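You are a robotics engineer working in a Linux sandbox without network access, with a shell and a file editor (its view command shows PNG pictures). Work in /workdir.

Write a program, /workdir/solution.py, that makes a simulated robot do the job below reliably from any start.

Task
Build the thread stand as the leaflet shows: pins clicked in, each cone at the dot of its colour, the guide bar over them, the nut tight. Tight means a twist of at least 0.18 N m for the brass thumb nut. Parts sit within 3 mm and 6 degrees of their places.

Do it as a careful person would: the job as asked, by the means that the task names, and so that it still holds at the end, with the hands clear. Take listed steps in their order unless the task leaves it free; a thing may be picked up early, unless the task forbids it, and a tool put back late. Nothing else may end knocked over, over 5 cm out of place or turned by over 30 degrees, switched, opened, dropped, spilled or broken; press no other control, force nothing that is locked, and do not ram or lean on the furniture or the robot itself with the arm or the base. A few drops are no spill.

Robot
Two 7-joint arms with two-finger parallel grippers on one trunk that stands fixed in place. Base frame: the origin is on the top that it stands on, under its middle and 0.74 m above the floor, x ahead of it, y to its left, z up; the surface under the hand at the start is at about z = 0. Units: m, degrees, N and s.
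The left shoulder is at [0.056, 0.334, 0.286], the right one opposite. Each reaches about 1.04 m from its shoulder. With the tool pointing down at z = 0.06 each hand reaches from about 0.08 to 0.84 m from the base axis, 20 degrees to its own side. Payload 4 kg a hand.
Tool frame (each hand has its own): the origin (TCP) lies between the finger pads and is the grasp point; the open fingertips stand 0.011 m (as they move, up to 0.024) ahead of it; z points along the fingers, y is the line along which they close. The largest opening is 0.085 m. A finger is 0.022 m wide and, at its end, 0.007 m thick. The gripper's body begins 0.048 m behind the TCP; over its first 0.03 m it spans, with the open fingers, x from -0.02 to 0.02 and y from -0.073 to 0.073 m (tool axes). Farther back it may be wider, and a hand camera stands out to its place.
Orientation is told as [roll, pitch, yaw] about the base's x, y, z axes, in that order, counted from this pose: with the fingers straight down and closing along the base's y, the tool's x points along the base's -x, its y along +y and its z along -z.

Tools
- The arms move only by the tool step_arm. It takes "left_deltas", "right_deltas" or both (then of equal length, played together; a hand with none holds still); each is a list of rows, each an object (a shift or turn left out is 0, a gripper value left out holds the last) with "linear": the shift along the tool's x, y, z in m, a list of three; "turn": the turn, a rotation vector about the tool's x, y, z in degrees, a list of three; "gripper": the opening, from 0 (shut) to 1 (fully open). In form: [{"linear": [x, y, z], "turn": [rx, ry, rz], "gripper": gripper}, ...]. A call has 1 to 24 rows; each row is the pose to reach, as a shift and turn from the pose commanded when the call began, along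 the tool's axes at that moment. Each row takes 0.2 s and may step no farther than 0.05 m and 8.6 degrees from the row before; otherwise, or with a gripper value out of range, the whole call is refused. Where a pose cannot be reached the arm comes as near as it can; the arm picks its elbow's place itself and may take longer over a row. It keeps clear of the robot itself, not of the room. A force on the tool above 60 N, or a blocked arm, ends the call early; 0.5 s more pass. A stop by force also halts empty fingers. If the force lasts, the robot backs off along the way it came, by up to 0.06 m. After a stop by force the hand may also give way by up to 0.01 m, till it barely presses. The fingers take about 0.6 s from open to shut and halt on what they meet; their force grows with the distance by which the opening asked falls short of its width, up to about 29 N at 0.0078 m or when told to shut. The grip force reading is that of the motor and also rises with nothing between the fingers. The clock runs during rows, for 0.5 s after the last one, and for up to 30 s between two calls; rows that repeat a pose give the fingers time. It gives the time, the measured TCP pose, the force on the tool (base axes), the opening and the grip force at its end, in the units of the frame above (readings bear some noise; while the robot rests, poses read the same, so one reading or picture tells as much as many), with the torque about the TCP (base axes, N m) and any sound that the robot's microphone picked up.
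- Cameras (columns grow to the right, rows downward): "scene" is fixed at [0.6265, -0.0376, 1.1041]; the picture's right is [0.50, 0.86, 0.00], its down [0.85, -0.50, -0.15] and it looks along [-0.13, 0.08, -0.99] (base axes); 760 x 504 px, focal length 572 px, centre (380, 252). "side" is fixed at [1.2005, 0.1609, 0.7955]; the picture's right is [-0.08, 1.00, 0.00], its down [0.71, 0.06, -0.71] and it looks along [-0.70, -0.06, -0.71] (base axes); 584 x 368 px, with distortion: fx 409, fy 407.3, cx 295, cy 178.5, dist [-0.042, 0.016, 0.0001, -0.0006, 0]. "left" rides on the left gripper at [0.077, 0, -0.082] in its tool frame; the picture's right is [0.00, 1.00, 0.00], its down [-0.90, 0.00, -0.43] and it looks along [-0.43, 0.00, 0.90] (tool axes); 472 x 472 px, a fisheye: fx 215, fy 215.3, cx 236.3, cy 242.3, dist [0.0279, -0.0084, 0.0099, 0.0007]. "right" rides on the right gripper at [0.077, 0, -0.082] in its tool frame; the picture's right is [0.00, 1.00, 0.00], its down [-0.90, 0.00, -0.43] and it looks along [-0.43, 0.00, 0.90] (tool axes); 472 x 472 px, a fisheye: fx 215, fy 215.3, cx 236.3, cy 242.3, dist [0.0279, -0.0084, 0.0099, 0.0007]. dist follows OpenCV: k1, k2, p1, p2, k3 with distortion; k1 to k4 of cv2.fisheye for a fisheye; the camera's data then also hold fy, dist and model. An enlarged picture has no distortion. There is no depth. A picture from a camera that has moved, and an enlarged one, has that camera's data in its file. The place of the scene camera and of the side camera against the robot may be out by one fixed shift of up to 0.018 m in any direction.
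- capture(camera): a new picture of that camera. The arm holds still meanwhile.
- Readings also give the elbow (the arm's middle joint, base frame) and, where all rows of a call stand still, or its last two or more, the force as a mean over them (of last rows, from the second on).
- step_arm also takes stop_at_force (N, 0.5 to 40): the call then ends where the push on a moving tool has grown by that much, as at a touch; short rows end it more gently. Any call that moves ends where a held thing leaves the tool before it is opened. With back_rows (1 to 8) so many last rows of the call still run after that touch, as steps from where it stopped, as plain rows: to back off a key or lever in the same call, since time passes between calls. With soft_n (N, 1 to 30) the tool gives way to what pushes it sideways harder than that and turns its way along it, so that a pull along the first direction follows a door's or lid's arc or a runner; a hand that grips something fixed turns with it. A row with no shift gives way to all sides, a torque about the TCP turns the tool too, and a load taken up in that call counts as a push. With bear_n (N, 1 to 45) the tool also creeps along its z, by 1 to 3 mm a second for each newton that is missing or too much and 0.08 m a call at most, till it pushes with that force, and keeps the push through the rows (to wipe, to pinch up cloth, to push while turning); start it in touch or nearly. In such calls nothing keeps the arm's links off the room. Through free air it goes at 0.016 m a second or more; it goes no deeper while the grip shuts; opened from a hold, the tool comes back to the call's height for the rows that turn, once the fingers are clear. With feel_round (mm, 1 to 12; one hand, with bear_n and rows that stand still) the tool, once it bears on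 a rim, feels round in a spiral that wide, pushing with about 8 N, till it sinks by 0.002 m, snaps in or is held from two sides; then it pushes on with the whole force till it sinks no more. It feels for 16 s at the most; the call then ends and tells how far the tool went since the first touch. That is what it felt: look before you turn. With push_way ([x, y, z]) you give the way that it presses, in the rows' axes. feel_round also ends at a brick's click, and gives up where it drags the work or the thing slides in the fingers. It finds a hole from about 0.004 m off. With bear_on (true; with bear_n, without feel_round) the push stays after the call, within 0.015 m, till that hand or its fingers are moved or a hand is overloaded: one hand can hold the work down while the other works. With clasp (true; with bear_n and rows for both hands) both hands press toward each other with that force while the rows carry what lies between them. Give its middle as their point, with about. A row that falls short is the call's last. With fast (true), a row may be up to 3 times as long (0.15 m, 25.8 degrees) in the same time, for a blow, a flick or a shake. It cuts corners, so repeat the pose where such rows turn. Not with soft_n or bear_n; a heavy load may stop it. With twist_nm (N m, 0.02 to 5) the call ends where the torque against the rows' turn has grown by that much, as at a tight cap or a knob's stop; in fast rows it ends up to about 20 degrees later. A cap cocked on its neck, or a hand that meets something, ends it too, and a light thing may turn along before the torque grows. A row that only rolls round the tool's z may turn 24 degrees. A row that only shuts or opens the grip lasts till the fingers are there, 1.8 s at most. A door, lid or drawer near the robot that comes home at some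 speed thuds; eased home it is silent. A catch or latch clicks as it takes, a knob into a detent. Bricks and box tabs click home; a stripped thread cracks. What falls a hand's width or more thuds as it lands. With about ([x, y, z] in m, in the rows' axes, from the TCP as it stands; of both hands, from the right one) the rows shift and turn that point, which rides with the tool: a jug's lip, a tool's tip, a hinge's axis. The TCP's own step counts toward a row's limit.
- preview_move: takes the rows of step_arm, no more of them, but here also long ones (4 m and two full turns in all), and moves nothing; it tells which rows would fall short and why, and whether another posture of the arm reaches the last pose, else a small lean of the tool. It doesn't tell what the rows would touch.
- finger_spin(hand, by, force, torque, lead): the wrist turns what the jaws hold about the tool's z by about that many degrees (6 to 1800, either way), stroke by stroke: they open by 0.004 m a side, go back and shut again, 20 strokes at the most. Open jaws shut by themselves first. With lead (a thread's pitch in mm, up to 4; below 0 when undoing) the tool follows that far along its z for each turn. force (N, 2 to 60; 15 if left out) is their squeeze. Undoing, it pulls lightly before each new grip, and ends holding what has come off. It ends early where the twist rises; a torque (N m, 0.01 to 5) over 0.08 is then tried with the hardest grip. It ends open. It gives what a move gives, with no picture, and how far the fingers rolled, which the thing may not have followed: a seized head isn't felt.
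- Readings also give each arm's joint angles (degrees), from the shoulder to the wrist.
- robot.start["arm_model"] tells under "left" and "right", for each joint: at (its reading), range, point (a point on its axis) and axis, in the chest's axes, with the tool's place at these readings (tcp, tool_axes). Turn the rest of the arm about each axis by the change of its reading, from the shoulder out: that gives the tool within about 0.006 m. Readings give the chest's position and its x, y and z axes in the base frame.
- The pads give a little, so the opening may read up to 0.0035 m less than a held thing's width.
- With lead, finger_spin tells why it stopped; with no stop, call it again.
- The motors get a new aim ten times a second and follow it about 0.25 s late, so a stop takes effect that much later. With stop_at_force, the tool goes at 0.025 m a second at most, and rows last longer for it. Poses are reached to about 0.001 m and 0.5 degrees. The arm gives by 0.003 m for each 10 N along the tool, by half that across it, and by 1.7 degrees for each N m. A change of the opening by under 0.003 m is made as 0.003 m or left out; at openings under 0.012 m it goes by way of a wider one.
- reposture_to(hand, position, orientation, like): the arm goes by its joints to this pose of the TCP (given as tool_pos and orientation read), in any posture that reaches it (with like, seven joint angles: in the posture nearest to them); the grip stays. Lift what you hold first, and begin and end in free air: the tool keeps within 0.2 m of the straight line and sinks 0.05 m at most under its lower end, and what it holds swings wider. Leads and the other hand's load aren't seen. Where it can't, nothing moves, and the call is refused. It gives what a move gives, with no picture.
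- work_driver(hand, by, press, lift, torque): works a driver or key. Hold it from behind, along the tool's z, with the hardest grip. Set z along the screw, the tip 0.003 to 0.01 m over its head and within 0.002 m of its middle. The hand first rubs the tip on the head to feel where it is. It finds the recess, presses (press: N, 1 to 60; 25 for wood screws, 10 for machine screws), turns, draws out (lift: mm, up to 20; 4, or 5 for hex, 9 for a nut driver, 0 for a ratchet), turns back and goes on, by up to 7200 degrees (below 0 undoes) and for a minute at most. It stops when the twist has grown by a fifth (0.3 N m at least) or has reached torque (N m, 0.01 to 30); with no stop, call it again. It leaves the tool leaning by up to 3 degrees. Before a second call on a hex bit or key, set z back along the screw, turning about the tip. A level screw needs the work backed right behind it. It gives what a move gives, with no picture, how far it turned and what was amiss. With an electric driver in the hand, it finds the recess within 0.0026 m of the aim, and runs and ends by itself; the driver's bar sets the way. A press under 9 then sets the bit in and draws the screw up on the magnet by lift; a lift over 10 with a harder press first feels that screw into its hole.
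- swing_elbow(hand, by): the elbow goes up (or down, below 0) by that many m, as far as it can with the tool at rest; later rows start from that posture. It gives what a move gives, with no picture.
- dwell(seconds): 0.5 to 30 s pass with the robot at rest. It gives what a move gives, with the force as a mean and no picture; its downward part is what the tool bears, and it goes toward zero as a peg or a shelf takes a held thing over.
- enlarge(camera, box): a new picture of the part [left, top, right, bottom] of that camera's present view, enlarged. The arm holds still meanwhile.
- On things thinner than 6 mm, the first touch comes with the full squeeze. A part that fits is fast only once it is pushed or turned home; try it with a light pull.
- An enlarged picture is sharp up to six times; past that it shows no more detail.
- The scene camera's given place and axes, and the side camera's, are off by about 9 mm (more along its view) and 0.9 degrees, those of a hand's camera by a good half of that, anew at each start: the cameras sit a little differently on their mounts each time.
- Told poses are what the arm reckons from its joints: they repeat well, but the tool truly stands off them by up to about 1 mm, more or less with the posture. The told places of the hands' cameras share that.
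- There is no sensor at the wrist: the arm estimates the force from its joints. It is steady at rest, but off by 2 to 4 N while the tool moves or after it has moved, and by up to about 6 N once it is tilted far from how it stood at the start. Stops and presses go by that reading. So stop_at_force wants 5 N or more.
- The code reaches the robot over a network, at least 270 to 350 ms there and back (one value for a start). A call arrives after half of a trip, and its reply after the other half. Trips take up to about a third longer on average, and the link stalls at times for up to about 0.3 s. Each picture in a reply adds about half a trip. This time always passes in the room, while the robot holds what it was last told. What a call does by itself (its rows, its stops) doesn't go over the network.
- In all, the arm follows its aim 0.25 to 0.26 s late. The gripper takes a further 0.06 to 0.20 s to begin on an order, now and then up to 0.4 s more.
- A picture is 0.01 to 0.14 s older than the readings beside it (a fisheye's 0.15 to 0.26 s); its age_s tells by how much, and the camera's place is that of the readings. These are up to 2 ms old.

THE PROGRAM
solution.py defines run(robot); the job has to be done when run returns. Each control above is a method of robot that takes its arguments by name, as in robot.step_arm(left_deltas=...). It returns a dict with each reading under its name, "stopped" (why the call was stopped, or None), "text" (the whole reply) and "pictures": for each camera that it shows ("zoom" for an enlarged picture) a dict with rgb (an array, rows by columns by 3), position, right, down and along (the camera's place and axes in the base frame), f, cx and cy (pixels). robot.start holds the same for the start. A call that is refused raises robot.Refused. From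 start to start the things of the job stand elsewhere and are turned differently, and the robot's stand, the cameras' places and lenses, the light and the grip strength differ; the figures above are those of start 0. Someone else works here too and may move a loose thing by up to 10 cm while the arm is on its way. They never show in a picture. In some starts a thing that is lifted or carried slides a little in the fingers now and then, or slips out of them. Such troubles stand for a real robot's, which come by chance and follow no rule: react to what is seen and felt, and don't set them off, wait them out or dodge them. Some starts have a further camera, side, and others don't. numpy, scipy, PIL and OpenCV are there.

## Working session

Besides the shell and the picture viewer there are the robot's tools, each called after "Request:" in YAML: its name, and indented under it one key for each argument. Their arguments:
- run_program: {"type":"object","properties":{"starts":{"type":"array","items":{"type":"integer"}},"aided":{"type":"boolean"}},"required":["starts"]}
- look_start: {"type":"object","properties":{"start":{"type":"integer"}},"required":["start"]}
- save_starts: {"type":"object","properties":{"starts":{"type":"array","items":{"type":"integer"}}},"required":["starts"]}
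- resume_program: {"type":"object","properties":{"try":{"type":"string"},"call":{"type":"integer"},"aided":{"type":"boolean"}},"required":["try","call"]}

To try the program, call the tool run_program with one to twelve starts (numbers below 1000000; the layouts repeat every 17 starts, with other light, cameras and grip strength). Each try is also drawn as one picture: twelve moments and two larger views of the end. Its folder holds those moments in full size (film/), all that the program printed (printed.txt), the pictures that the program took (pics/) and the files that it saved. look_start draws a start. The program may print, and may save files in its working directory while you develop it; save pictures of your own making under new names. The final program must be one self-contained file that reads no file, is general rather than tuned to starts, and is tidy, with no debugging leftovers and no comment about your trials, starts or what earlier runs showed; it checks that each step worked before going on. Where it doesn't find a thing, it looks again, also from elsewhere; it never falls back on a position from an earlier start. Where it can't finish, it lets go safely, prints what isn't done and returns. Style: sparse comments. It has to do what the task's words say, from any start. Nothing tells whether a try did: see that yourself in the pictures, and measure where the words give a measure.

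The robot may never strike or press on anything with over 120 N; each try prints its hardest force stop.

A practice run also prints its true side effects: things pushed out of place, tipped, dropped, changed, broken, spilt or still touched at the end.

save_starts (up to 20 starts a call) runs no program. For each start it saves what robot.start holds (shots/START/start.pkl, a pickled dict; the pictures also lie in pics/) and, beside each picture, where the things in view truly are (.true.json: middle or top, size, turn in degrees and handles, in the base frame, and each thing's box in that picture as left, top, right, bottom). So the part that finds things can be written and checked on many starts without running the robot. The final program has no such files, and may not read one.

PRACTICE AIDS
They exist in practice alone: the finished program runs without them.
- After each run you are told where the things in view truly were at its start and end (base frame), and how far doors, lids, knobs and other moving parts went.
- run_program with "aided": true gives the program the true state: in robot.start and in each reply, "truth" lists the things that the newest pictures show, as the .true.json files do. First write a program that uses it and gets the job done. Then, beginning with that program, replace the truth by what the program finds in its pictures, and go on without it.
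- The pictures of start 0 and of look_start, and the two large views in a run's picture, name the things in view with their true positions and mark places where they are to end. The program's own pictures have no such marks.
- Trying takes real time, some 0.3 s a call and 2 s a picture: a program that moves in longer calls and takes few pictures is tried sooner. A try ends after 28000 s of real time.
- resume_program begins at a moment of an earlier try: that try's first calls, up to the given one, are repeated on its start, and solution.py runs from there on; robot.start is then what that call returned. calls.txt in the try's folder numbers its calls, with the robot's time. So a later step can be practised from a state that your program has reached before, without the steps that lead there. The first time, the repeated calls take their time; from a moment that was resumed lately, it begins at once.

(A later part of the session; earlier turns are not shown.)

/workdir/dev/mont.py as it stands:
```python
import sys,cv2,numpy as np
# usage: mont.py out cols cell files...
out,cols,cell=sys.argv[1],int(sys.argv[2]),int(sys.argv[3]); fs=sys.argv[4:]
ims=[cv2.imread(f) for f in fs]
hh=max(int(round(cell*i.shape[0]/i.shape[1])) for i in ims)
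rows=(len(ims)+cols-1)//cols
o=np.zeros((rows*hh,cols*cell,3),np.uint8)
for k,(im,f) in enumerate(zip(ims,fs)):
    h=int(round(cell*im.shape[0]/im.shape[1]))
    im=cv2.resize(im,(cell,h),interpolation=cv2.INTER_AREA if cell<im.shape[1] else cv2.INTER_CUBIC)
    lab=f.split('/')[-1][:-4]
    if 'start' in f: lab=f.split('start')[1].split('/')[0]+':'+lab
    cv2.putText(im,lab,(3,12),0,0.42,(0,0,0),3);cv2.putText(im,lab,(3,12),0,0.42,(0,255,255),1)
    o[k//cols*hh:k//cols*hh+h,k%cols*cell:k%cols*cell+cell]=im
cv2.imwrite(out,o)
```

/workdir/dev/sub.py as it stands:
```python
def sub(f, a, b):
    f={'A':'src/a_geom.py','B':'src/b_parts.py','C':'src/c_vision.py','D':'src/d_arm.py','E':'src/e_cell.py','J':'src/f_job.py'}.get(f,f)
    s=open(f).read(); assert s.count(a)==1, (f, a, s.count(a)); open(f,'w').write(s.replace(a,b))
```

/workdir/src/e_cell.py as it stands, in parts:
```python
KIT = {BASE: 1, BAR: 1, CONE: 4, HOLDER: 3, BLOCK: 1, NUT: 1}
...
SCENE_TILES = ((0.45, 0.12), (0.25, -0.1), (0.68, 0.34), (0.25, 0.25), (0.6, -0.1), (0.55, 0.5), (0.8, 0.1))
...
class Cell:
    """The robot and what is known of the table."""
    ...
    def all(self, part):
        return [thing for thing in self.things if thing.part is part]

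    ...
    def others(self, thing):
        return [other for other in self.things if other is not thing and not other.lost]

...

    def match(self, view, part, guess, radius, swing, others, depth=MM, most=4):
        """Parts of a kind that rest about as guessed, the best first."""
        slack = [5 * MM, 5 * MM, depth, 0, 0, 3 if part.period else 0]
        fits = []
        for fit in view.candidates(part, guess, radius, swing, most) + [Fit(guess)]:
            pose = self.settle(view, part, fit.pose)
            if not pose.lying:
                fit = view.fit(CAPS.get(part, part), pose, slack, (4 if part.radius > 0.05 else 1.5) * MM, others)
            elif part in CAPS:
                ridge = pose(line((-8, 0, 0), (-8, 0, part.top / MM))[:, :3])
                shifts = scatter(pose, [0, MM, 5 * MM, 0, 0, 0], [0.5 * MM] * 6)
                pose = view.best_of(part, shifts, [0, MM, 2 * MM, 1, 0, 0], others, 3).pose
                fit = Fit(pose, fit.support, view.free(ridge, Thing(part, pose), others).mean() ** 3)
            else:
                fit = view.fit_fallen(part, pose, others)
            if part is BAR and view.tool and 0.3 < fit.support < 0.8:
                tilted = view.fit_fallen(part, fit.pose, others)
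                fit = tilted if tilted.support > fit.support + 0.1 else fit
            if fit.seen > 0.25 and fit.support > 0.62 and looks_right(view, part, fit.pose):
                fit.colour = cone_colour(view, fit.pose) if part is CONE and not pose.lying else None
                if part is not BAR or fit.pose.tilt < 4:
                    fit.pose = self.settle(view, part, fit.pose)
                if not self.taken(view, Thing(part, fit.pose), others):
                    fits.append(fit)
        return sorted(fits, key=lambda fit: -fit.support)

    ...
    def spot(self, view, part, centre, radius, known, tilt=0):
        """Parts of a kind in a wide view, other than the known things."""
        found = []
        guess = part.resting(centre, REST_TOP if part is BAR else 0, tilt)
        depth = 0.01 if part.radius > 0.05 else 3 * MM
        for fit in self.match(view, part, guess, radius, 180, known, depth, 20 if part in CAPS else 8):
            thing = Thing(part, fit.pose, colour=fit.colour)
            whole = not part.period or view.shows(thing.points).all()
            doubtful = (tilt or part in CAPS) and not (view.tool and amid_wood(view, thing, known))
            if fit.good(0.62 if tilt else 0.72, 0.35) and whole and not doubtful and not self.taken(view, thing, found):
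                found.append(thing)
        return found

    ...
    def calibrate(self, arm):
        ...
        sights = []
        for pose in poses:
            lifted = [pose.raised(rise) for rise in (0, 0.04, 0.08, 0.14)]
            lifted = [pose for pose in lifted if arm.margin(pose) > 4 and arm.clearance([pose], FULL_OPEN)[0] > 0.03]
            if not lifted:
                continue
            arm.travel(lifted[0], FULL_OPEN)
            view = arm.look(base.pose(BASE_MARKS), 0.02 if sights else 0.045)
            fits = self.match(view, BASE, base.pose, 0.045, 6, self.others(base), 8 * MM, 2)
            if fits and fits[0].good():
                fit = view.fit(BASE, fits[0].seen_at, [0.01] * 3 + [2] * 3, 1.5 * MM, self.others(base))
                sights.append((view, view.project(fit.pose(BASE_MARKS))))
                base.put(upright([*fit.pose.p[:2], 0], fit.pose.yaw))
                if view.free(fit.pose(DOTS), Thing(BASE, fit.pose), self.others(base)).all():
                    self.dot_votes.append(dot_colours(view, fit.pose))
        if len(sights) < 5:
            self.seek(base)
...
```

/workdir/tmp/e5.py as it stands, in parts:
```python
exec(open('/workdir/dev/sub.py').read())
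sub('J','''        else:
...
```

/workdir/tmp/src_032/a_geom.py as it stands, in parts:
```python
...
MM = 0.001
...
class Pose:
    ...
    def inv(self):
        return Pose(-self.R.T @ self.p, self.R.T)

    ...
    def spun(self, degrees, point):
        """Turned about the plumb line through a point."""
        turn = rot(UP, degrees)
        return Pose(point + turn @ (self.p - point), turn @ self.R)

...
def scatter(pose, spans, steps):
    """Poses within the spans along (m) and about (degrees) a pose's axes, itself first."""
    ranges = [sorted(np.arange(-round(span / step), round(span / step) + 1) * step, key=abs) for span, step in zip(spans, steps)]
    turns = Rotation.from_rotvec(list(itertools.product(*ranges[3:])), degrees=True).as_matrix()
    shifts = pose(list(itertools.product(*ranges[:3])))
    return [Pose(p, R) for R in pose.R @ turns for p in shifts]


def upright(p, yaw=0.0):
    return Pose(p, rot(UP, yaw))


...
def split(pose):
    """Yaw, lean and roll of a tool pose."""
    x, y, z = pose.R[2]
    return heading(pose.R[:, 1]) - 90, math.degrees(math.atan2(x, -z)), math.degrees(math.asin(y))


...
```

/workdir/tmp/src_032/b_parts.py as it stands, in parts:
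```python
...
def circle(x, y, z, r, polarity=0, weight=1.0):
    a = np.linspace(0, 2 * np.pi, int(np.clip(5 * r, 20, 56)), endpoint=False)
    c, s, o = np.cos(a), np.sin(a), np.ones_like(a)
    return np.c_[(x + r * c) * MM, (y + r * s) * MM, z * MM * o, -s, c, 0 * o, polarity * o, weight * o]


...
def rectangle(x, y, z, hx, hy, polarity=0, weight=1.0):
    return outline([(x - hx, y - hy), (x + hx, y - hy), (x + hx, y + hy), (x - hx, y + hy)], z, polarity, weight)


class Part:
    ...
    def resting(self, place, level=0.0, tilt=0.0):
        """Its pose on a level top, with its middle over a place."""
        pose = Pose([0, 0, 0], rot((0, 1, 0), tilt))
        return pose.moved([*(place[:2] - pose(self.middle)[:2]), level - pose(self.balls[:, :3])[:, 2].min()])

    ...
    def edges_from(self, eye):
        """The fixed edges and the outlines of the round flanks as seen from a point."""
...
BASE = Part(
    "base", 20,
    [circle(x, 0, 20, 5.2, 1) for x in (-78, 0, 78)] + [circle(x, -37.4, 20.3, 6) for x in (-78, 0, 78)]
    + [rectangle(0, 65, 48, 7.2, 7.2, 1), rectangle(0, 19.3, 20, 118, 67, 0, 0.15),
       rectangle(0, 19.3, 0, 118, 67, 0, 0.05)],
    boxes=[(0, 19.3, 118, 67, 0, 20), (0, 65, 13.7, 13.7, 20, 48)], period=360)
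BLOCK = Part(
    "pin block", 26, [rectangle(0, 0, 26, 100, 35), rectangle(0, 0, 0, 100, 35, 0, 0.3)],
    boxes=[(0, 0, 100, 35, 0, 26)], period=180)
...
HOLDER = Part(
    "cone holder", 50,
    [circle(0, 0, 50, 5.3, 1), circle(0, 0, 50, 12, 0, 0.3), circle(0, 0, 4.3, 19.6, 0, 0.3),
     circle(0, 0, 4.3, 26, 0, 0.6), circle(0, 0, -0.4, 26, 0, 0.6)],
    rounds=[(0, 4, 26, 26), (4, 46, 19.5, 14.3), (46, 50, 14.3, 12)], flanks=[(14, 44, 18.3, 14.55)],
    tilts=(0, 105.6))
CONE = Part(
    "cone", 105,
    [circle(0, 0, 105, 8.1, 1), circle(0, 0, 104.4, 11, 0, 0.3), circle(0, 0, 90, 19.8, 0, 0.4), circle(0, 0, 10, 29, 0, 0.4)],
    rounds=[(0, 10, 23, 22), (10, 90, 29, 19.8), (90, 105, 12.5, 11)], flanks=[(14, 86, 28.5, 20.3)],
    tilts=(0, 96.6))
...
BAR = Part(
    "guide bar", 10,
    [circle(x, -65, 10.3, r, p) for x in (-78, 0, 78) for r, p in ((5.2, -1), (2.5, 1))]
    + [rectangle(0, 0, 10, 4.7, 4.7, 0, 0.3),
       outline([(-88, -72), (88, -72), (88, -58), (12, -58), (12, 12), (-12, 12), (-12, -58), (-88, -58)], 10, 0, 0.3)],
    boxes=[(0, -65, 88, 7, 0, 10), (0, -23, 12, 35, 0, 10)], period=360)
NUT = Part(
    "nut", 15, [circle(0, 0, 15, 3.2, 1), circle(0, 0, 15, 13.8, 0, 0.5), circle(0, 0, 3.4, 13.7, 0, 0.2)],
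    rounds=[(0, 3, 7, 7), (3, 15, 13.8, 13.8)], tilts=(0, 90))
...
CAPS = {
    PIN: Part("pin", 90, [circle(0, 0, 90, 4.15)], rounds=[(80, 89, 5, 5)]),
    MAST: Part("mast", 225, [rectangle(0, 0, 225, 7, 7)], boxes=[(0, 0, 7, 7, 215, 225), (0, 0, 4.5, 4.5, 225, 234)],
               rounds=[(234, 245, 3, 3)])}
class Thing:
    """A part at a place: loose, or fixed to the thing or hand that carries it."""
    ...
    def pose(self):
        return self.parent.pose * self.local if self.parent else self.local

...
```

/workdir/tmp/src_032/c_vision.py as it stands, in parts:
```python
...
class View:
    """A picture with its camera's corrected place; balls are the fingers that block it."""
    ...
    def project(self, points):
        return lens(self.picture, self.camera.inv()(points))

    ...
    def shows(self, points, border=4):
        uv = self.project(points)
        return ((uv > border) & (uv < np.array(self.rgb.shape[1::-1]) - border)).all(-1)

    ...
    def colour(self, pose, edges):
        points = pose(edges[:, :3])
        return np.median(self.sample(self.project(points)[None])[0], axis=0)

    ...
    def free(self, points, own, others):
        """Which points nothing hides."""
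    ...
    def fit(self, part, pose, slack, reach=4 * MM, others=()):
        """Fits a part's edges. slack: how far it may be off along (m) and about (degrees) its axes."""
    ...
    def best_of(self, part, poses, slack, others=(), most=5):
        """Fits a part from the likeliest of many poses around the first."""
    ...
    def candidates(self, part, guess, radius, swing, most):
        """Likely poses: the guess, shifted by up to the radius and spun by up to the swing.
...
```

View /workdir/tmp/m.png

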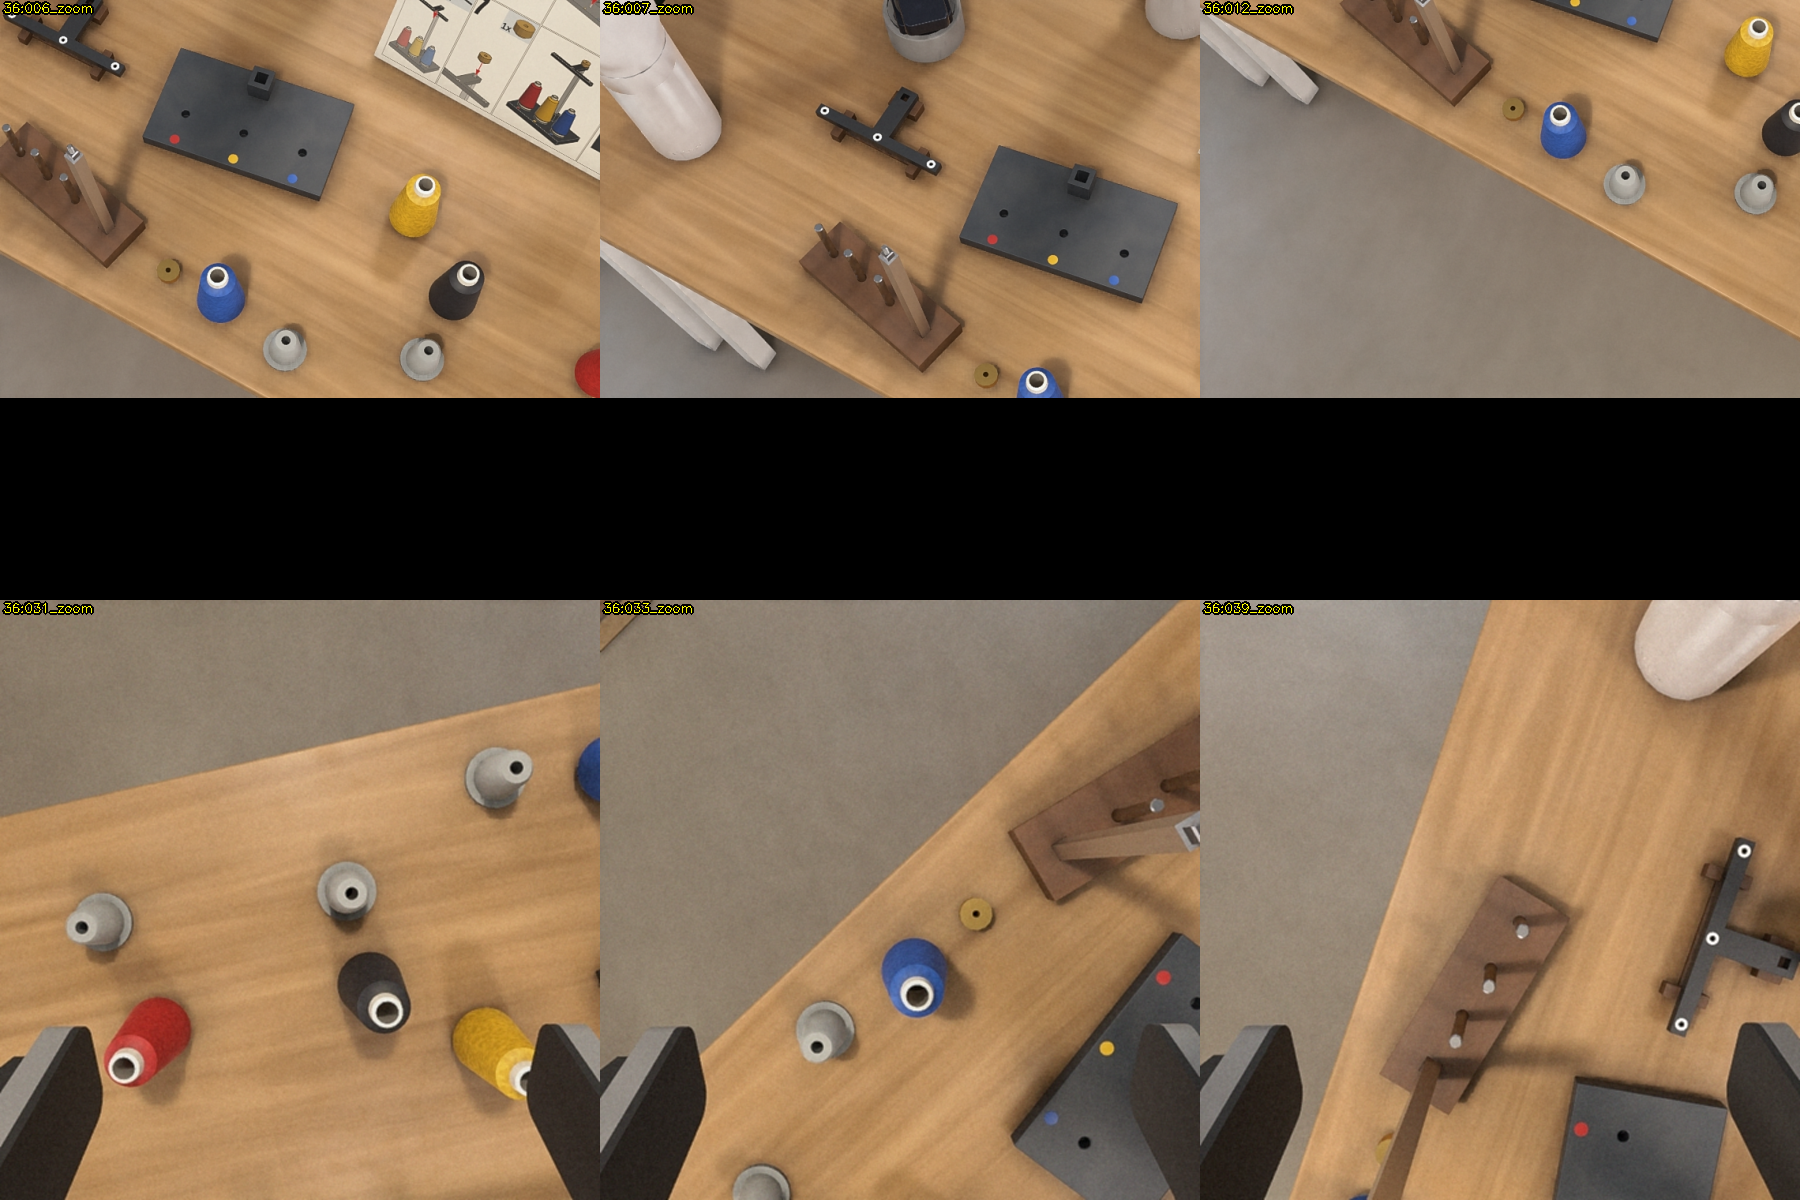

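```bash
cd /workdir && cat > tmp/b1.py <<'E'
import sys,json,glob,pickle
for f in ('a_geom','b_parts','c_vision','d_arm','e_cell'): exec(open(f'/workdir/src/{f}.py').read())
np.set_printoptions(precision=2, suppress=True, linewidth=200)
def load(f):
    d=json.load(open(f[:-4]+'.json')); d['rgb']=cv2.imread(f)[...,::-1].copy(); return d
_lr=looks_right
def looks_right(view,part,pose):
    if part is BLOCK:
        a=view.colour(pose,rectangle(0,0,26,90,25)); b=view.colour(pose,rectangle(0,0,0,125,60)); print('   ',pose.p[:2]/MM,round(pose.yaw),a,b,a/(b+1),(a/(b+1))[0]/(a/(b+1))[2],_lr(view,part,pose))
    return _lr(view,part,pose)
c=Cell.__new__(Cell); c.things=[]
for f,t in (('007',(0.25,-0.1)),('039',(0.3,-0.2)),('006',(0.45,0.12))):
    v=View(load(f'runs/032_start36/pics/{f}_zoom.png')); print(f,[(x.pose.p,round(x.support,2)) for x in c.match(v,BLOCK,BLOCK.resting(np.r_[t,0]),0.3,180,[],0.01,8)])
E
python3 tmp/b1.py
```

```text
007 []
039 []
    [ 355.28 -152.62] 33 [114.44  82.31  62.95] [167.67 128.7   87.49] [0.68 0.63 0.71] 0.9537141 True
    [ 363.16 -147.83] 33 [116.37  83.1   62.18] [167.66 128.55  87.18] [0.69 0.64 0.71] 0.97855353 True
006 [(array([ 0.36, -0.15,  0.  ]), np.float64(0.86)), (array([ 0.37, -0.15,  0.  ]), np.float64(0.68))]
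```

```bash
cd /workdir && cat >> tmp/b1.py <<'E'
for f,t in (('007',(0.25,-0.1)),('039',(0.3,-0.2))):
    v=View(load(f'runs/032_start36/pics/{f}_zoom.png'))
    for x in v.candidates(BLOCK,BLOCK.resting(np.r_[t,0]),0.36,180,12):
        y=v.fit(BLOCK,x.pose,[5*MM,5*MM,0.01,0,0,3],4*MM); print(f,x.pose.p[:2]/MM,round(x.pose.yaw),round(x.support,3),'->',y.pose.p/MM,round(y.pose.yaw),round(y.support,2),round(y.seen,2))
    p=upright([0.356,-0.152 if f=='007' else -0.139,0],33)
    y=v.fit(BLOCK,p,[5*MM,5*MM,0.01,0,0,3],4*MM); print('true',y.pose.p/MM,round(y.pose.yaw),round(y.support,2),round(y.seen,2))
E
python3 tmp/b1.py | tail -28
```

```text
    [ 363.16 -147.83] 33 [116.37  83.1   62.18] [167.66 128.55  87.18] [0.69 0.64 0.71] 0.97855353 True
006 [(array([ 0.36, -0.15,  0.  ]), np.float64(0.86)), (array([ 0.37, -0.15,  0.  ]), np.float64(0.68))]
007 [ 358.73 -153.6 ] 33 0.173 -> [ 357.31 -154.09   -4.08] 34 0.56 0.88
007 [ 366.39 -149.01] 33 0.132 -> [ 365.42 -149.12   -1.  ] 34 0.46 0.88
007 [364.86  85.3 ] 54 0.125 -> [365.93  85.94  -0.12] 54 0.46 0.88
007 [295.94  94.49] 54 0.124 -> [295.91  94.49   0.06] 54 0.39 0.88
007 [406.2  135.84] -36 0.117 -> [407.03 136.49   0.83] -36 0.41 0.88
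007 [315.85 122.05] 54 0.116 -> [315.96 122.25  -0.03] 54 0.38 0.88
007 [370.98  82.24] 54 0.116 -> [371.25  82.06  -0.13] 54 0.47 0.88
007 [344.95  57.74] 54 0.116 -> [344.11  57.99  -3.23] 54 0.47 0.88
007 [351.07  54.67] 54 0.114 -> [349.99  54.15  -2.16] 54 0.47 0.88
007 [309.72   4.14] -36 0.108 -> [310.21   3.52  -0.09] -36 0.36 0.88
007 [ 384.76 -136.75] 33 0.106 -> [ 385.92 -137.86    0.12] 33 0.39 0.88
007 [ 372.51 -144.41] 33 0.104 -> [ 371.73 -144.66   -3.28] 34 0.4 0.88
true [ 355.16 -152.68   -6.67] 33 0.89 0.88
039 [ 467.2  -106.72] 45 0.152 -> [ 465.82 -107.37    2.49] 45 0.5 0.88
039 [484.8  -87.36] 45 0.15 -> [484.74 -88.27   2.88] 45 0.58 0.74
039 [493.6  -80.32] 45 0.148 -> [493.01 -79.91   3.01] 45 0.57 0.7
039 [ 472.48 -101.44] 45 0.146 -> [ 471.55 -102.12    0.33] 45 0.51 0.86
039 [500.64 -71.52] 45 0.143 -> [500.71 -72.08   3.34] 45 0.6 0.67
039 [ 396.8  -177.12] 45 0.142 -> [ 396.81 -176.93    2.09] 45 0.43 0.88
039 [512.96 -59.2 ] 45 0.132 -> [512.85 -59.87   3.38] 45 0.6 0.61
039 [ 449.6  -124.32] 45 0.132 -> [ 447.42 -125.01    6.21] 45 0.47 0.88
039 [ 423.2  -150.72] 45 0.13 -> [ 424.91 -148.79    1.78] 45 0.48 0.88
039 [ 358.08 -131.36] 33 0.13 -> [ 355.1  -134.53   11.75] 33 0.9 0.88
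039 [ 344.   -229.92] 45 0.13 -> [ 342.34 -230.34    7.54] 45 0.53 0.85
039 [ 417.92 -156.  ] 45 0.129 -> [ 417.91 -155.8     1.9 ] 45 0.42 0.88
true [ 357.46 -137.83    2.65] 33 0.38 0.88
```

```bash
cd /workdir && cat > tmp/det.py <<'E'
# detection rate per part on scene tiles of earlier runs; optional extra camera error
import sys,json,glob,pickle,time,re
for f in ('a_geom','b_parts','c_vision','d_arm','e_cell'): exec(open(f'/workdir/{sys.argv[1]}/{f}.py').read())
cv2.setNumThreads(1)
np.set_printoptions(precision=0, suppress=True, linewidth=200)
def load(f):
    d=json.load(open(f[:-4]+'.json')); d['rgb']=cv2.imread(f)[...,::-1].copy(); return d
def truth(s):
    L={}
    for k in range(s%17,37,17):
        for f in glob.glob(f'shots/{k}/pics/000_*.true.json'):
            for x in json.load(open(f))['things']: L[x['name'],round(x['centre'][0],2),round(x['centre'][1],2)]=x
    return list(L.values())
NAMES={BASE:'stand base',BAR:'guide bar',CONE:'thread cone',HOLDER:'cone holder',BLOCK:'pin block',NUT:'nut'}
parts=[p for p in NAMES if p.name.split()[-1] in sys.argv[2].split(',')]
dz=float(sys.argv[3])*MM; half=int(sys.argv[4])
runs={}
for d in sorted(glob.glob('runs/0[23]*_start*')):
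    if glob.glob(d+'/pics/006_zoom.png'): runs[int(d.split('start')[1])]=d
stat={p:[0,0,0,0.] for p in parts}
for s,d in sorted(runs.items()):
    if s%2!=half: continue
    T=truth(s); c=Cell.__new__(Cell); c.things=[]
    pics=[load(f) for f in sorted(glob.glob(f'{d}/pics/*_zoom.png'))[:7]]
    for k,(p,t) in enumerate(zip(pics,SCENE_TILES)):
        if p['position'][2]<0.9: break
        v=View(p,np.r_[0,0,dz,0,0,0])
        for part in parts:
            want=[Thing(part,part.resting(np.array(x['centre'])).spun(x['yaw'],np.array(x['centre']))) for x in T if NAMES[part] in x['name']]
            whole=[w for w in want if v.shows(w.points,35).all()]
            if not whole: continue
            t0=time.time(); found=c.spot(v,part,np.r_[t,0.03],0.36,[]); stat[part][3]+=time.time()-t0
            for w in whole:
                ok=any(np.linalg.norm((f.middle-w.middle)[:2])<0.045 for f in found[:KIT[part]]); stat[part][0]+=1; stat[part][1]+=ok
                if not ok: print('miss',s,k,part.name,w.middle/MM)
            for f in found[:KIT[part]]:
                if min(np.linalg.norm((f.middle-w.middle)[:2]) for w in want)>0.045: stat[part][2]+=1; print('false',s,k,part.name,f.middle/MM)
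print({p.name:np.round(v).tolist() for p,v in stat.items()})
E
for h in 0 1; do (OMP_NUM_THREADS=1 python3 tmp/det.py src base,bar,cone,holder,block,nut 0 $h > tmp/det$h.txt 2>&1 &) ; done; sleep 100; while pgrep -f det.py >/dev/null; do sleep 5; done; cat tmp/det0.txt tmp/det1.txt | cut -c1-260
```

```text
miss 18 2 cone holder [637. 154.  25.]
miss 30 0 cone holder [682. 255.  25.]
miss 36 1 pin block [ 358. -139.   13.]
miss 38 0 cone [578. 183.  52.]
miss 38 0 cone [612. 350.  52.]
miss 38 1 guide bar [195. -40.   5.]
miss 38 1 pin block [ 330. -130.   13.]
miss 38 2 cone [578. 183.  52.]
miss 38 2 cone [612. 350.  52.]
miss 38 2 cone holder [683. 293.  25.]
miss 38 2 cone holder [609. 459.  25.]
miss 38 3 cone [496. 428.  52.]
miss 38 4 cone [578. 183.  52.]
miss 38 5 cone [496. 428.  52.]
miss 38 5 cone [612. 350.  52.]
miss 38 5 cone holder [683. 293.  25.]
miss 38 5 cone holder [609. 459.  25.]
miss 38 6 cone holder [683. 293.  25.]
miss 42 1 pin block [ 329. -143.   13.]
miss 44 2 cone holder [687. 266.  25.]
miss 44 2 cone holder [518.  50.  25.]
miss 44 5 cone holder [687. 266.  25.]
miss 44 6 cone [529. 409.  52.]
miss 44 6 cone holder [687. 266.  25.]
miss 44 6 nut [444.  14.   8.]
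{'base': [17.0, 17.0, 0.0, 93.0], 'guide bar': [25.0, 24.0, 0.0, 86.0], 'cone': [130.0, 121.0, 0.0, 34.0], 'cone holder': [93.0, 82.0, 0.0, 32.0], 'pin block': [18.0, 15.0, 0.0, 38.0], 'nut': [41.0, 40.0, 0.0, 22.0]}
miss 11 2 cone holder [489.  66.  25.]
miss 25 0 cone holder [692. 162.  25.]
miss 29 0 cone holder [564. 107.  25.]
miss 29 1 guide bar [164.  59.   5.]
false 29 1 guide bar [118.  47.  19.]
miss 29 1 pin block [ 279. -138.   13.]
false 29 1 pin block [ 235. -151.   13.]
miss 29 3 guide bar [164.  59.   5.]
false 29 3 guide bar [118.  47.  19.]
miss 29 3 cone holder [275. 307.  25.]
false 29 3 cone holder [231. 296.  25.]
miss 33 2 cone [647. 315.  52.]
miss 37 2 cone holder [558.  17.  25.]
{'base': [18.0, 18.0, 0.0, 96.0], 'guide bar': [24.0, 22.0, 2.0, 82.0], 'cone': [119.0, 118.0, 0.0, 30.0], 'cone holder': [82.0, 77.0, 1.0, 29.0], 'pin block': [18.0, 17.0, 1.0, 37.0], 'nut': [36.0, 36.0, 0.0, 19.0]}
```

```bash
cd /workdir && python3 dev/mont.py tmp/m.png 3 640 runs/032_start38/pics/007_zoom.png runs/032_start38/pics/009_zoom.png runs/032_start44/pics/009_zoom.png; grep -v '^  c' runs/032_start38/log.txt | sed -n 1,75p | grep -v nothing | cut -c1-130
```

```text
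4 19s     spot base [379.83 174.63   0.  ] tilt 0 dz -15.7 sup 0.97 seen 0.98 
4 19s     spot cone [521.43 426.99   0.  ] tilt 0 dz -0.4 sup 0.71 seen 0.94 yellow
4 19s     spot cone [636.47 350.71   0.  ] tilt 0 dz -0.5 sup 0.66 seen 0.94 black
4 19s     spot cone [605.61 184.34   0.  ] tilt 0 dz -0.8 sup 0.64 seen 0.96 blue
4 19s     spot pin block [ 371.91 -122.27    0.  ] tilt 0 dz 9.1 sup 0.74 seen 0.88 
4 19s     spot pin block [ 367.05 -127.87    0.  ] tilt 0 dz 6.0 sup 0.68 seen 0.88 
4 19s     gen best_of pin [-2.82 -1.11 -0.04] [-0.01  0.01  0.  ] sup 0.9 seen 0.69
4 19s     gen best_of pin [-4.01 -2.09  0.04] [0.12 0.02 0.  ] sup 0.67 seen 0.69
4 19s     gen best_of pin [-4.82 -2.78  0.14] [ 0.22 -0.05  0.  ] sup 0.81 seen 0.69
4 19s     gen best_of mast [-1.95 -1.95  0.04] [ 0.4  -0.04 -0.  ] sup 0.6 seen 0.68
4 19s     gen best_of pin [-3.63 -0.06 -0.05] [-0.03  0.05  0.  ] sup 0.36 seen 0.69
4 19s     gen best_of pin [ 1.37 -2.99  0.02] [ 0.03 -0.02 -0.  ] sup 0.49 seen 0.69
4 19s     gen best_of pin [-1.33 -3.74  0.08] [ 0.07 -0.05 -0.  ] sup 0.47 seen 0.69
4 19s     gen best_of mast [ 2.41 -3.57 -0.  ] [ 0.08  0.05 -0.  ] sup 0.32 seen 0.27
4 19s     spot nut [585.87  79.88   0.  ] tilt 0 dz -0.4 sup 0.97 seen 0.91 
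6 19s     spot cone [780.19 420.19   0.  ] tilt 0 dz -0.3 sup 0.76 seen 0.94 red
6 19s     spot cone [521.43 427.04   0.  ] tilt 0 dz -0.3 sup 0.68 seen 0.94 yellow
6 19s     spot cone [636.49 350.7    0.  ] tilt 0 dz -0.4 sup 0.67 seen 0.94 black
6 19s     spot cone [605.68 184.3    0.  ] tilt 0 dz -0.5 sup 0.66 seen 0.96 blue
6 19s     spot cone holder [755.15 219.63   0.  ] tilt 0 dz -1.1 sup 0.76 seen 0.91 
6 19s     spot cone holder [633.05 460.9    0.  ] tilt 0 dz -0.1 sup 0.69 seen 0.84 
7 19s     spot cone [521.4 426.9   0. ] tilt 0 dz -0.4 sup 0.67 seen 0.94 yellow
8 19s     spot cone [605.45 184.34   0.  ] tilt 0 dz -0.6 sup 0.69 seen 0.96 blue
9 19s     spot cone [521.35 426.98   0.  ] tilt 0 dz -0.4 sup 0.7 seen 0.94 yellow
9 19s     spot cone [605.44 184.29   0.  ] tilt 0 dz -0.8 sup 0.67 seen 0.96 blue
9 19s     spot cone [636.39 350.69   0.  ] tilt 0 dz -0.6 sup 0.66 seen 0.94 black
9 19s     spot cone holder [633.23 461.04   0.  ] tilt 0 dz -0.5 sup 0.64 seen 0.84 
10 19s     spot cone [605.71 184.43   0.  ] tilt 0 dz -0.5 sup 0.69 seen 0.96 blue
12 74s     spot cone [582.01 185.76   0.  ] tilt 0 dz -2.8 sup 0.97 seen 0.94 blue
16 91s     spot cone [498.63 433.31   0.  ] tilt 0 dz -1.8 sup 0.98 seen 0.95 yellow
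16 91s     spot cone [613.88 356.2    0.  ] tilt 0 dz -2.9 sup 0.97 seen 0.94 black
16 91s     spot cone holder [610.8 464.4   0. ] tilt 0 dz -1.2 sup 0.79 seen 0.83 
18 98s     spot cone holder [681.71 299.09   0.  ] tilt 0 dz -1.6 sup 0.84 seen 0.74 
26 117s     spot guide bar [183.94 -18.35  14.  ] tilt 0 dz -2.7 sup 0.95 seen 0.95 
26 117s   at base [379.83 174.63   0.  ] 165 tilt 0
26 117s   at pin block [ 371.91 -122.27    0.  ] 48 tilt 0
26 117s   at pin [ 322.   -178.25    6.  ] 48 tilt 0
26 117s   at pin [ 353.27 -143.17    6.  ] 48 tilt 0
26 117s   at pin [ 384.55 -108.09    6.  ] 48 tilt 0
26 117s   at mast [419.82 -68.53   4.  ] 48 tilt 0
26 117s   at nut [585.87  79.88   0.  ] 0 tilt 0
26 117s   at red cone [780.19 420.19   0.  ] 0 tilt 0
26 117s   at cone holder [755.15 219.63   0.  ] 0 tilt 0
26 117s   at blue cone [582.01 185.76   0.  ] 0 tilt 0
26 117s   at yellow cone [498.63 433.31   0.  ] 0 tilt 0
26 117s   at black cone [613.88 356.2    0.  ] 0 tilt 0
26 117s   at cone holder [610.8 464.4   0. ] 0 tilt 0
26 117s   at cone holder [681.71 299.09   0.  ] 0 tilt 0
26 117s   at guide bar [183.94 -18.35  14.  ] 32 tilt 0
26 117s -> calibrate left
28 128s     calibrate base [-30.55   5.44   0.  ] tilt 0 dz -1.3 sup 0.97 seen 0.97 
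28 128s     calibrate fit base [ 0.2   0.1  -0.09] [ 0.34 -0.53 -0.06] sup 1.0 seen 0.97
30 133s     calibrate base [-8.13 -6.98  0.  ] tilt 0 dz -1.0 sup 0.91 seen 0.95 
```

View /workdir/tmp/m.png

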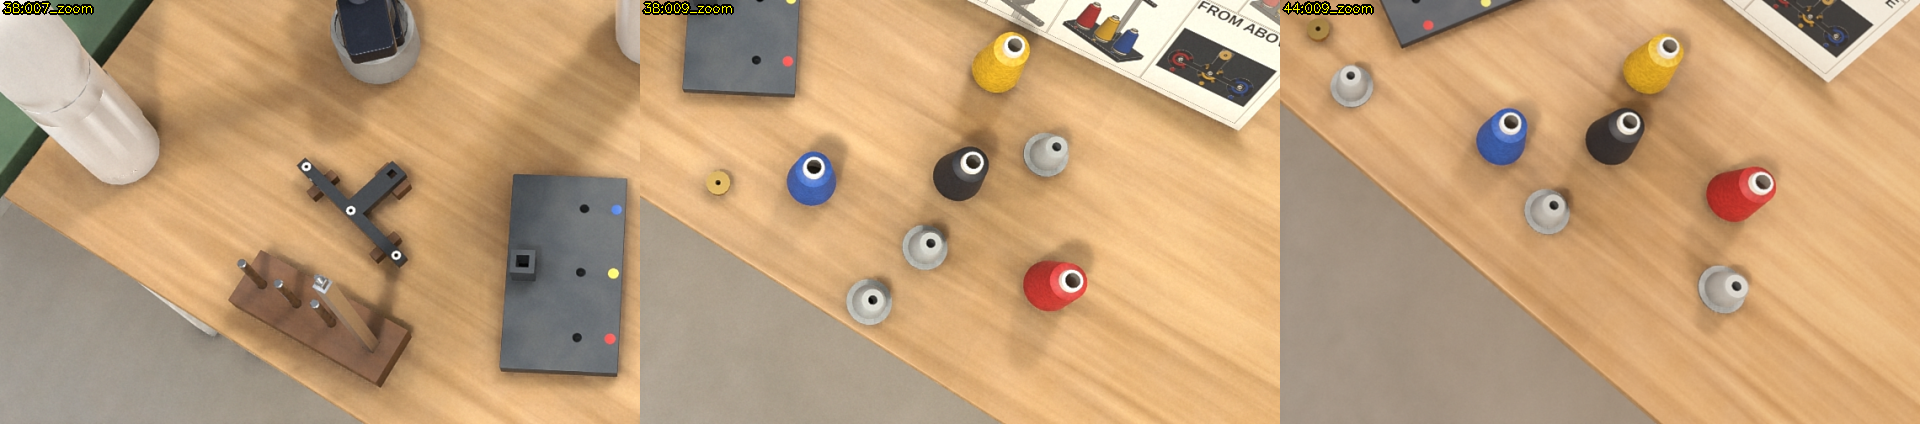

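```bash
cd /workdir && python3 - <<'E'
exec(open('dev/sub.py').read())
sub('E', '''    def match(self, view, part, guess, radius, swing, others, depth=MM, most=4):
        """Parts of a kind that rest about as guessed, the best first."""
        slack = [5 * MM, 5 * MM, depth, 0, 0, 3 if part.period else 0]
''', '''    def match(self, view, part, guess, radius, swing, others, rough=False, most=4):
        """Parts of a kind that rest about as guessed, the best first; rough allows for a camera that is out."""
        depth = (0.01 if part.radius > 0.05 else 3 * MM) if rough else MM
        slack = [5 * MM, 5 * MM, depth, rough, rough, 3 if part.period else 0]
''')
sub('E', '''            if part is BAR and view.tool and 0.3 < fit.support < 0.8:
''', '''            if rough and part in (BLOCK, BAR) and 0.4 < fit.support < 0.8:
                poses = scatter(fit.pose, [6 * MM, 4 * MM, 0.016, 0, 0, 1], [MM, MM, 4 * MM, 1, 1, 0.5])
                fit = max(fit, view.best_of(part, poses, slack, others, 2), key=lambda f: f.support)
            if part is BAR and view.tool and 0.3 < fit.support < 0.8:
''')
sub('E', '''        depth = 0.01 if part.radius > 0.05 else 3 * MM
        for fit in self.match(view, part, guess, radius, 180, known, depth, 20 if part in CAPS else 8):
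''', '''        for fit in self.match(view, part, guess, radius, 180, known, True, 20 if part in CAPS else 12):
''')
sub('E', "self.others(base), 8 * MM, 2)", "self.others(base), True, 2)")
E
for h in 0 1; do (OMP_NUM_THREADS=1 python3 tmp/det.py src base,bar,cone,holder,block,nut 0 $h > tmp/det$h.txt 2>&1 &) ; done; sleep 100; while pgrep -f det.py >/dev/null; do sleep 5; done; cat tmp/det0.txt tmp/det1.txt | cut -c1-260
```

```text
miss 18 2 cone holder [637. 154.  25.]
miss 30 0 cone holder [682. 255.  25.]
miss 38 2 cone holder [683. 293.  25.]
miss 38 5 cone holder [683. 293.  25.]
miss 38 6 cone holder [683. 293.  25.]
miss 44 2 cone holder [687. 266.  25.]
miss 44 5 cone holder [687. 266.  25.]
miss 44 6 cone [529. 409.  52.]
miss 44 6 cone holder [687. 266.  25.]
miss 44 6 nut [444.  14.   8.]
{'base': [17.0, 17.0, 0.0, 84.0], 'guide bar': [25.0, 25.0, 0.0, 129.0], 'cone': [130.0, 129.0, 0.0, 34.0], 'cone holder': [93.0, 85.0, 0.0, 31.0], 'pin block': [18.0, 18.0, 0.0, 94.0], 'nut': [41.0, 40.0, 0.0, 21.0]}
miss 11 2 cone holder [489.  66.  25.]
miss 27 2 cone holder [789. 450.  25.]
miss 29 1 guide bar [164.  59.   5.]
false 29 1 guide bar [118.  46.  19.]
miss 29 1 pin block [ 279. -138.   13.]
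false 29 1 pin block [ 234. -152.   13.]
miss 29 3 guide bar [164.  59.   5.]
false 29 3 guide bar [118.  46.  19.]
miss 37 2 cone holder [558.  17.  25.]
{'base': [18.0, 18.0, 0.0, 94.0], 'guide bar': [24.0, 22.0, 2.0, 128.0], 'cone': [119.0, 119.0, 0.0, 28.0], 'cone holder': [82.0, 79.0, 0.0, 29.0], 'pin block': [18.0, 17.0, 1.0, 94.0], 'nut': [36.0, 36.0, 0.0, 18.0]}
```

```bash
cd /workdir && cat > tmp/b2.py <<'E'
import sys,json,glob,pickle
for f in ('a_geom','b_parts','c_vision','d_arm','e_cell'): exec(open(f'/workdir/src/{f}.py').read())
np.set_printoptions(precision=1, suppress=True, linewidth=200)
def load(f):
    d=json.load(open(f[:-4]+'.json')); d['rgb']=cv2.imread(f)[...,::-1].copy(); return d
c=Cell.__new__(Cell); c.things=[]; tiles=[]
for s,k,xy in ((18,2,(637,154)),(30,0,(682,255)),(38,2,(683,293)),(44,2,(687,266)),(11,2,(489,66)),(27,2,(789,450)),(37,2,(558,17))):
    d=sorted(glob.glob(f'runs/0[23]*_start{s}'))[-1]; v=View(load(sorted(glob.glob(d+'/pics/*_zoom.png'))[k])); xy=np.array(xy)*MM
    best=None
    for n,x in enumerate(v.candidates(HOLDER,HOLDER.resting(np.r_[SCENE_TILES[k],0]),0.36,180,40)):
        if np.linalg.norm(x.pose.p[:2]-xy)<0.045:
            y=v.fit(HOLDER,x.pose,[5*MM,5*MM,3*MM,1,1,0],1.5*MM); print(s,n,x.pose.p/MM,round(x.support,3),'->',y.pose.p/MM,round(y.pose.tilt,1),round(y.support,2),round(y.seen,2),looks_right(v,HOLDER,y.pose))
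            if best is None or y.support>best.support: best=y
    pose=best.pose if best else upright([*xy,0]); e=HOLDER.edges_from(pose.inv()(v.camera.p)); u=v.project(pose(e[:,:3])); c0=u.mean(0).astype(int)-40; c0=np.maximum(c0,0)
    im=cv2.resize(v.picture['rgb'][c0[1]:c0[1]+80,c0[0]:c0[0]+80,::-1],None,fx=4,fy=4,interpolation=cv2.INTER_CUBIC); im=cv2.copyMakeBorder(im,0,320-im.shape[0],0,320-im.shape[1],0); im2=im.copy()
    for p in u[v.free(pose(e[:,:3]),Thing(HOLDER,pose),[])]: cv2.circle(im2,tuple(((p-c0)*4).astype(int).tolist()),1,(0,255,0),-1)
    tiles.append(np.vstack([im,im2]))
cv2.imwrite('tmp/m.png',np.hstack(tiles[:6]))
E
python3 tmp/b2.py
```

```text
18 2 [619.8 151.7   0. ] 0.467 -> [619.6 151.7   0.6] 0.3 0.69 0.84 True
30 1 [665.  247.8   0. ] 0.472 -> [664.7 248.3  -0.7] 0.2 0.71 0.84 True
38 2 [707.7 295.9   0. ] 0.482 -> [708.4 297.   -1.3] 1.0 0.69 0.89 True
44 2 [671.8 284.5   0. ] 0.489 -> [671.1 286.   -0.4] 0.6 0.63 0.88 True
27 0 [788.7 466.7   0. ] 0.509 -> [789.4 466.6   0.8] 0.3 0.7 0.85 True
```

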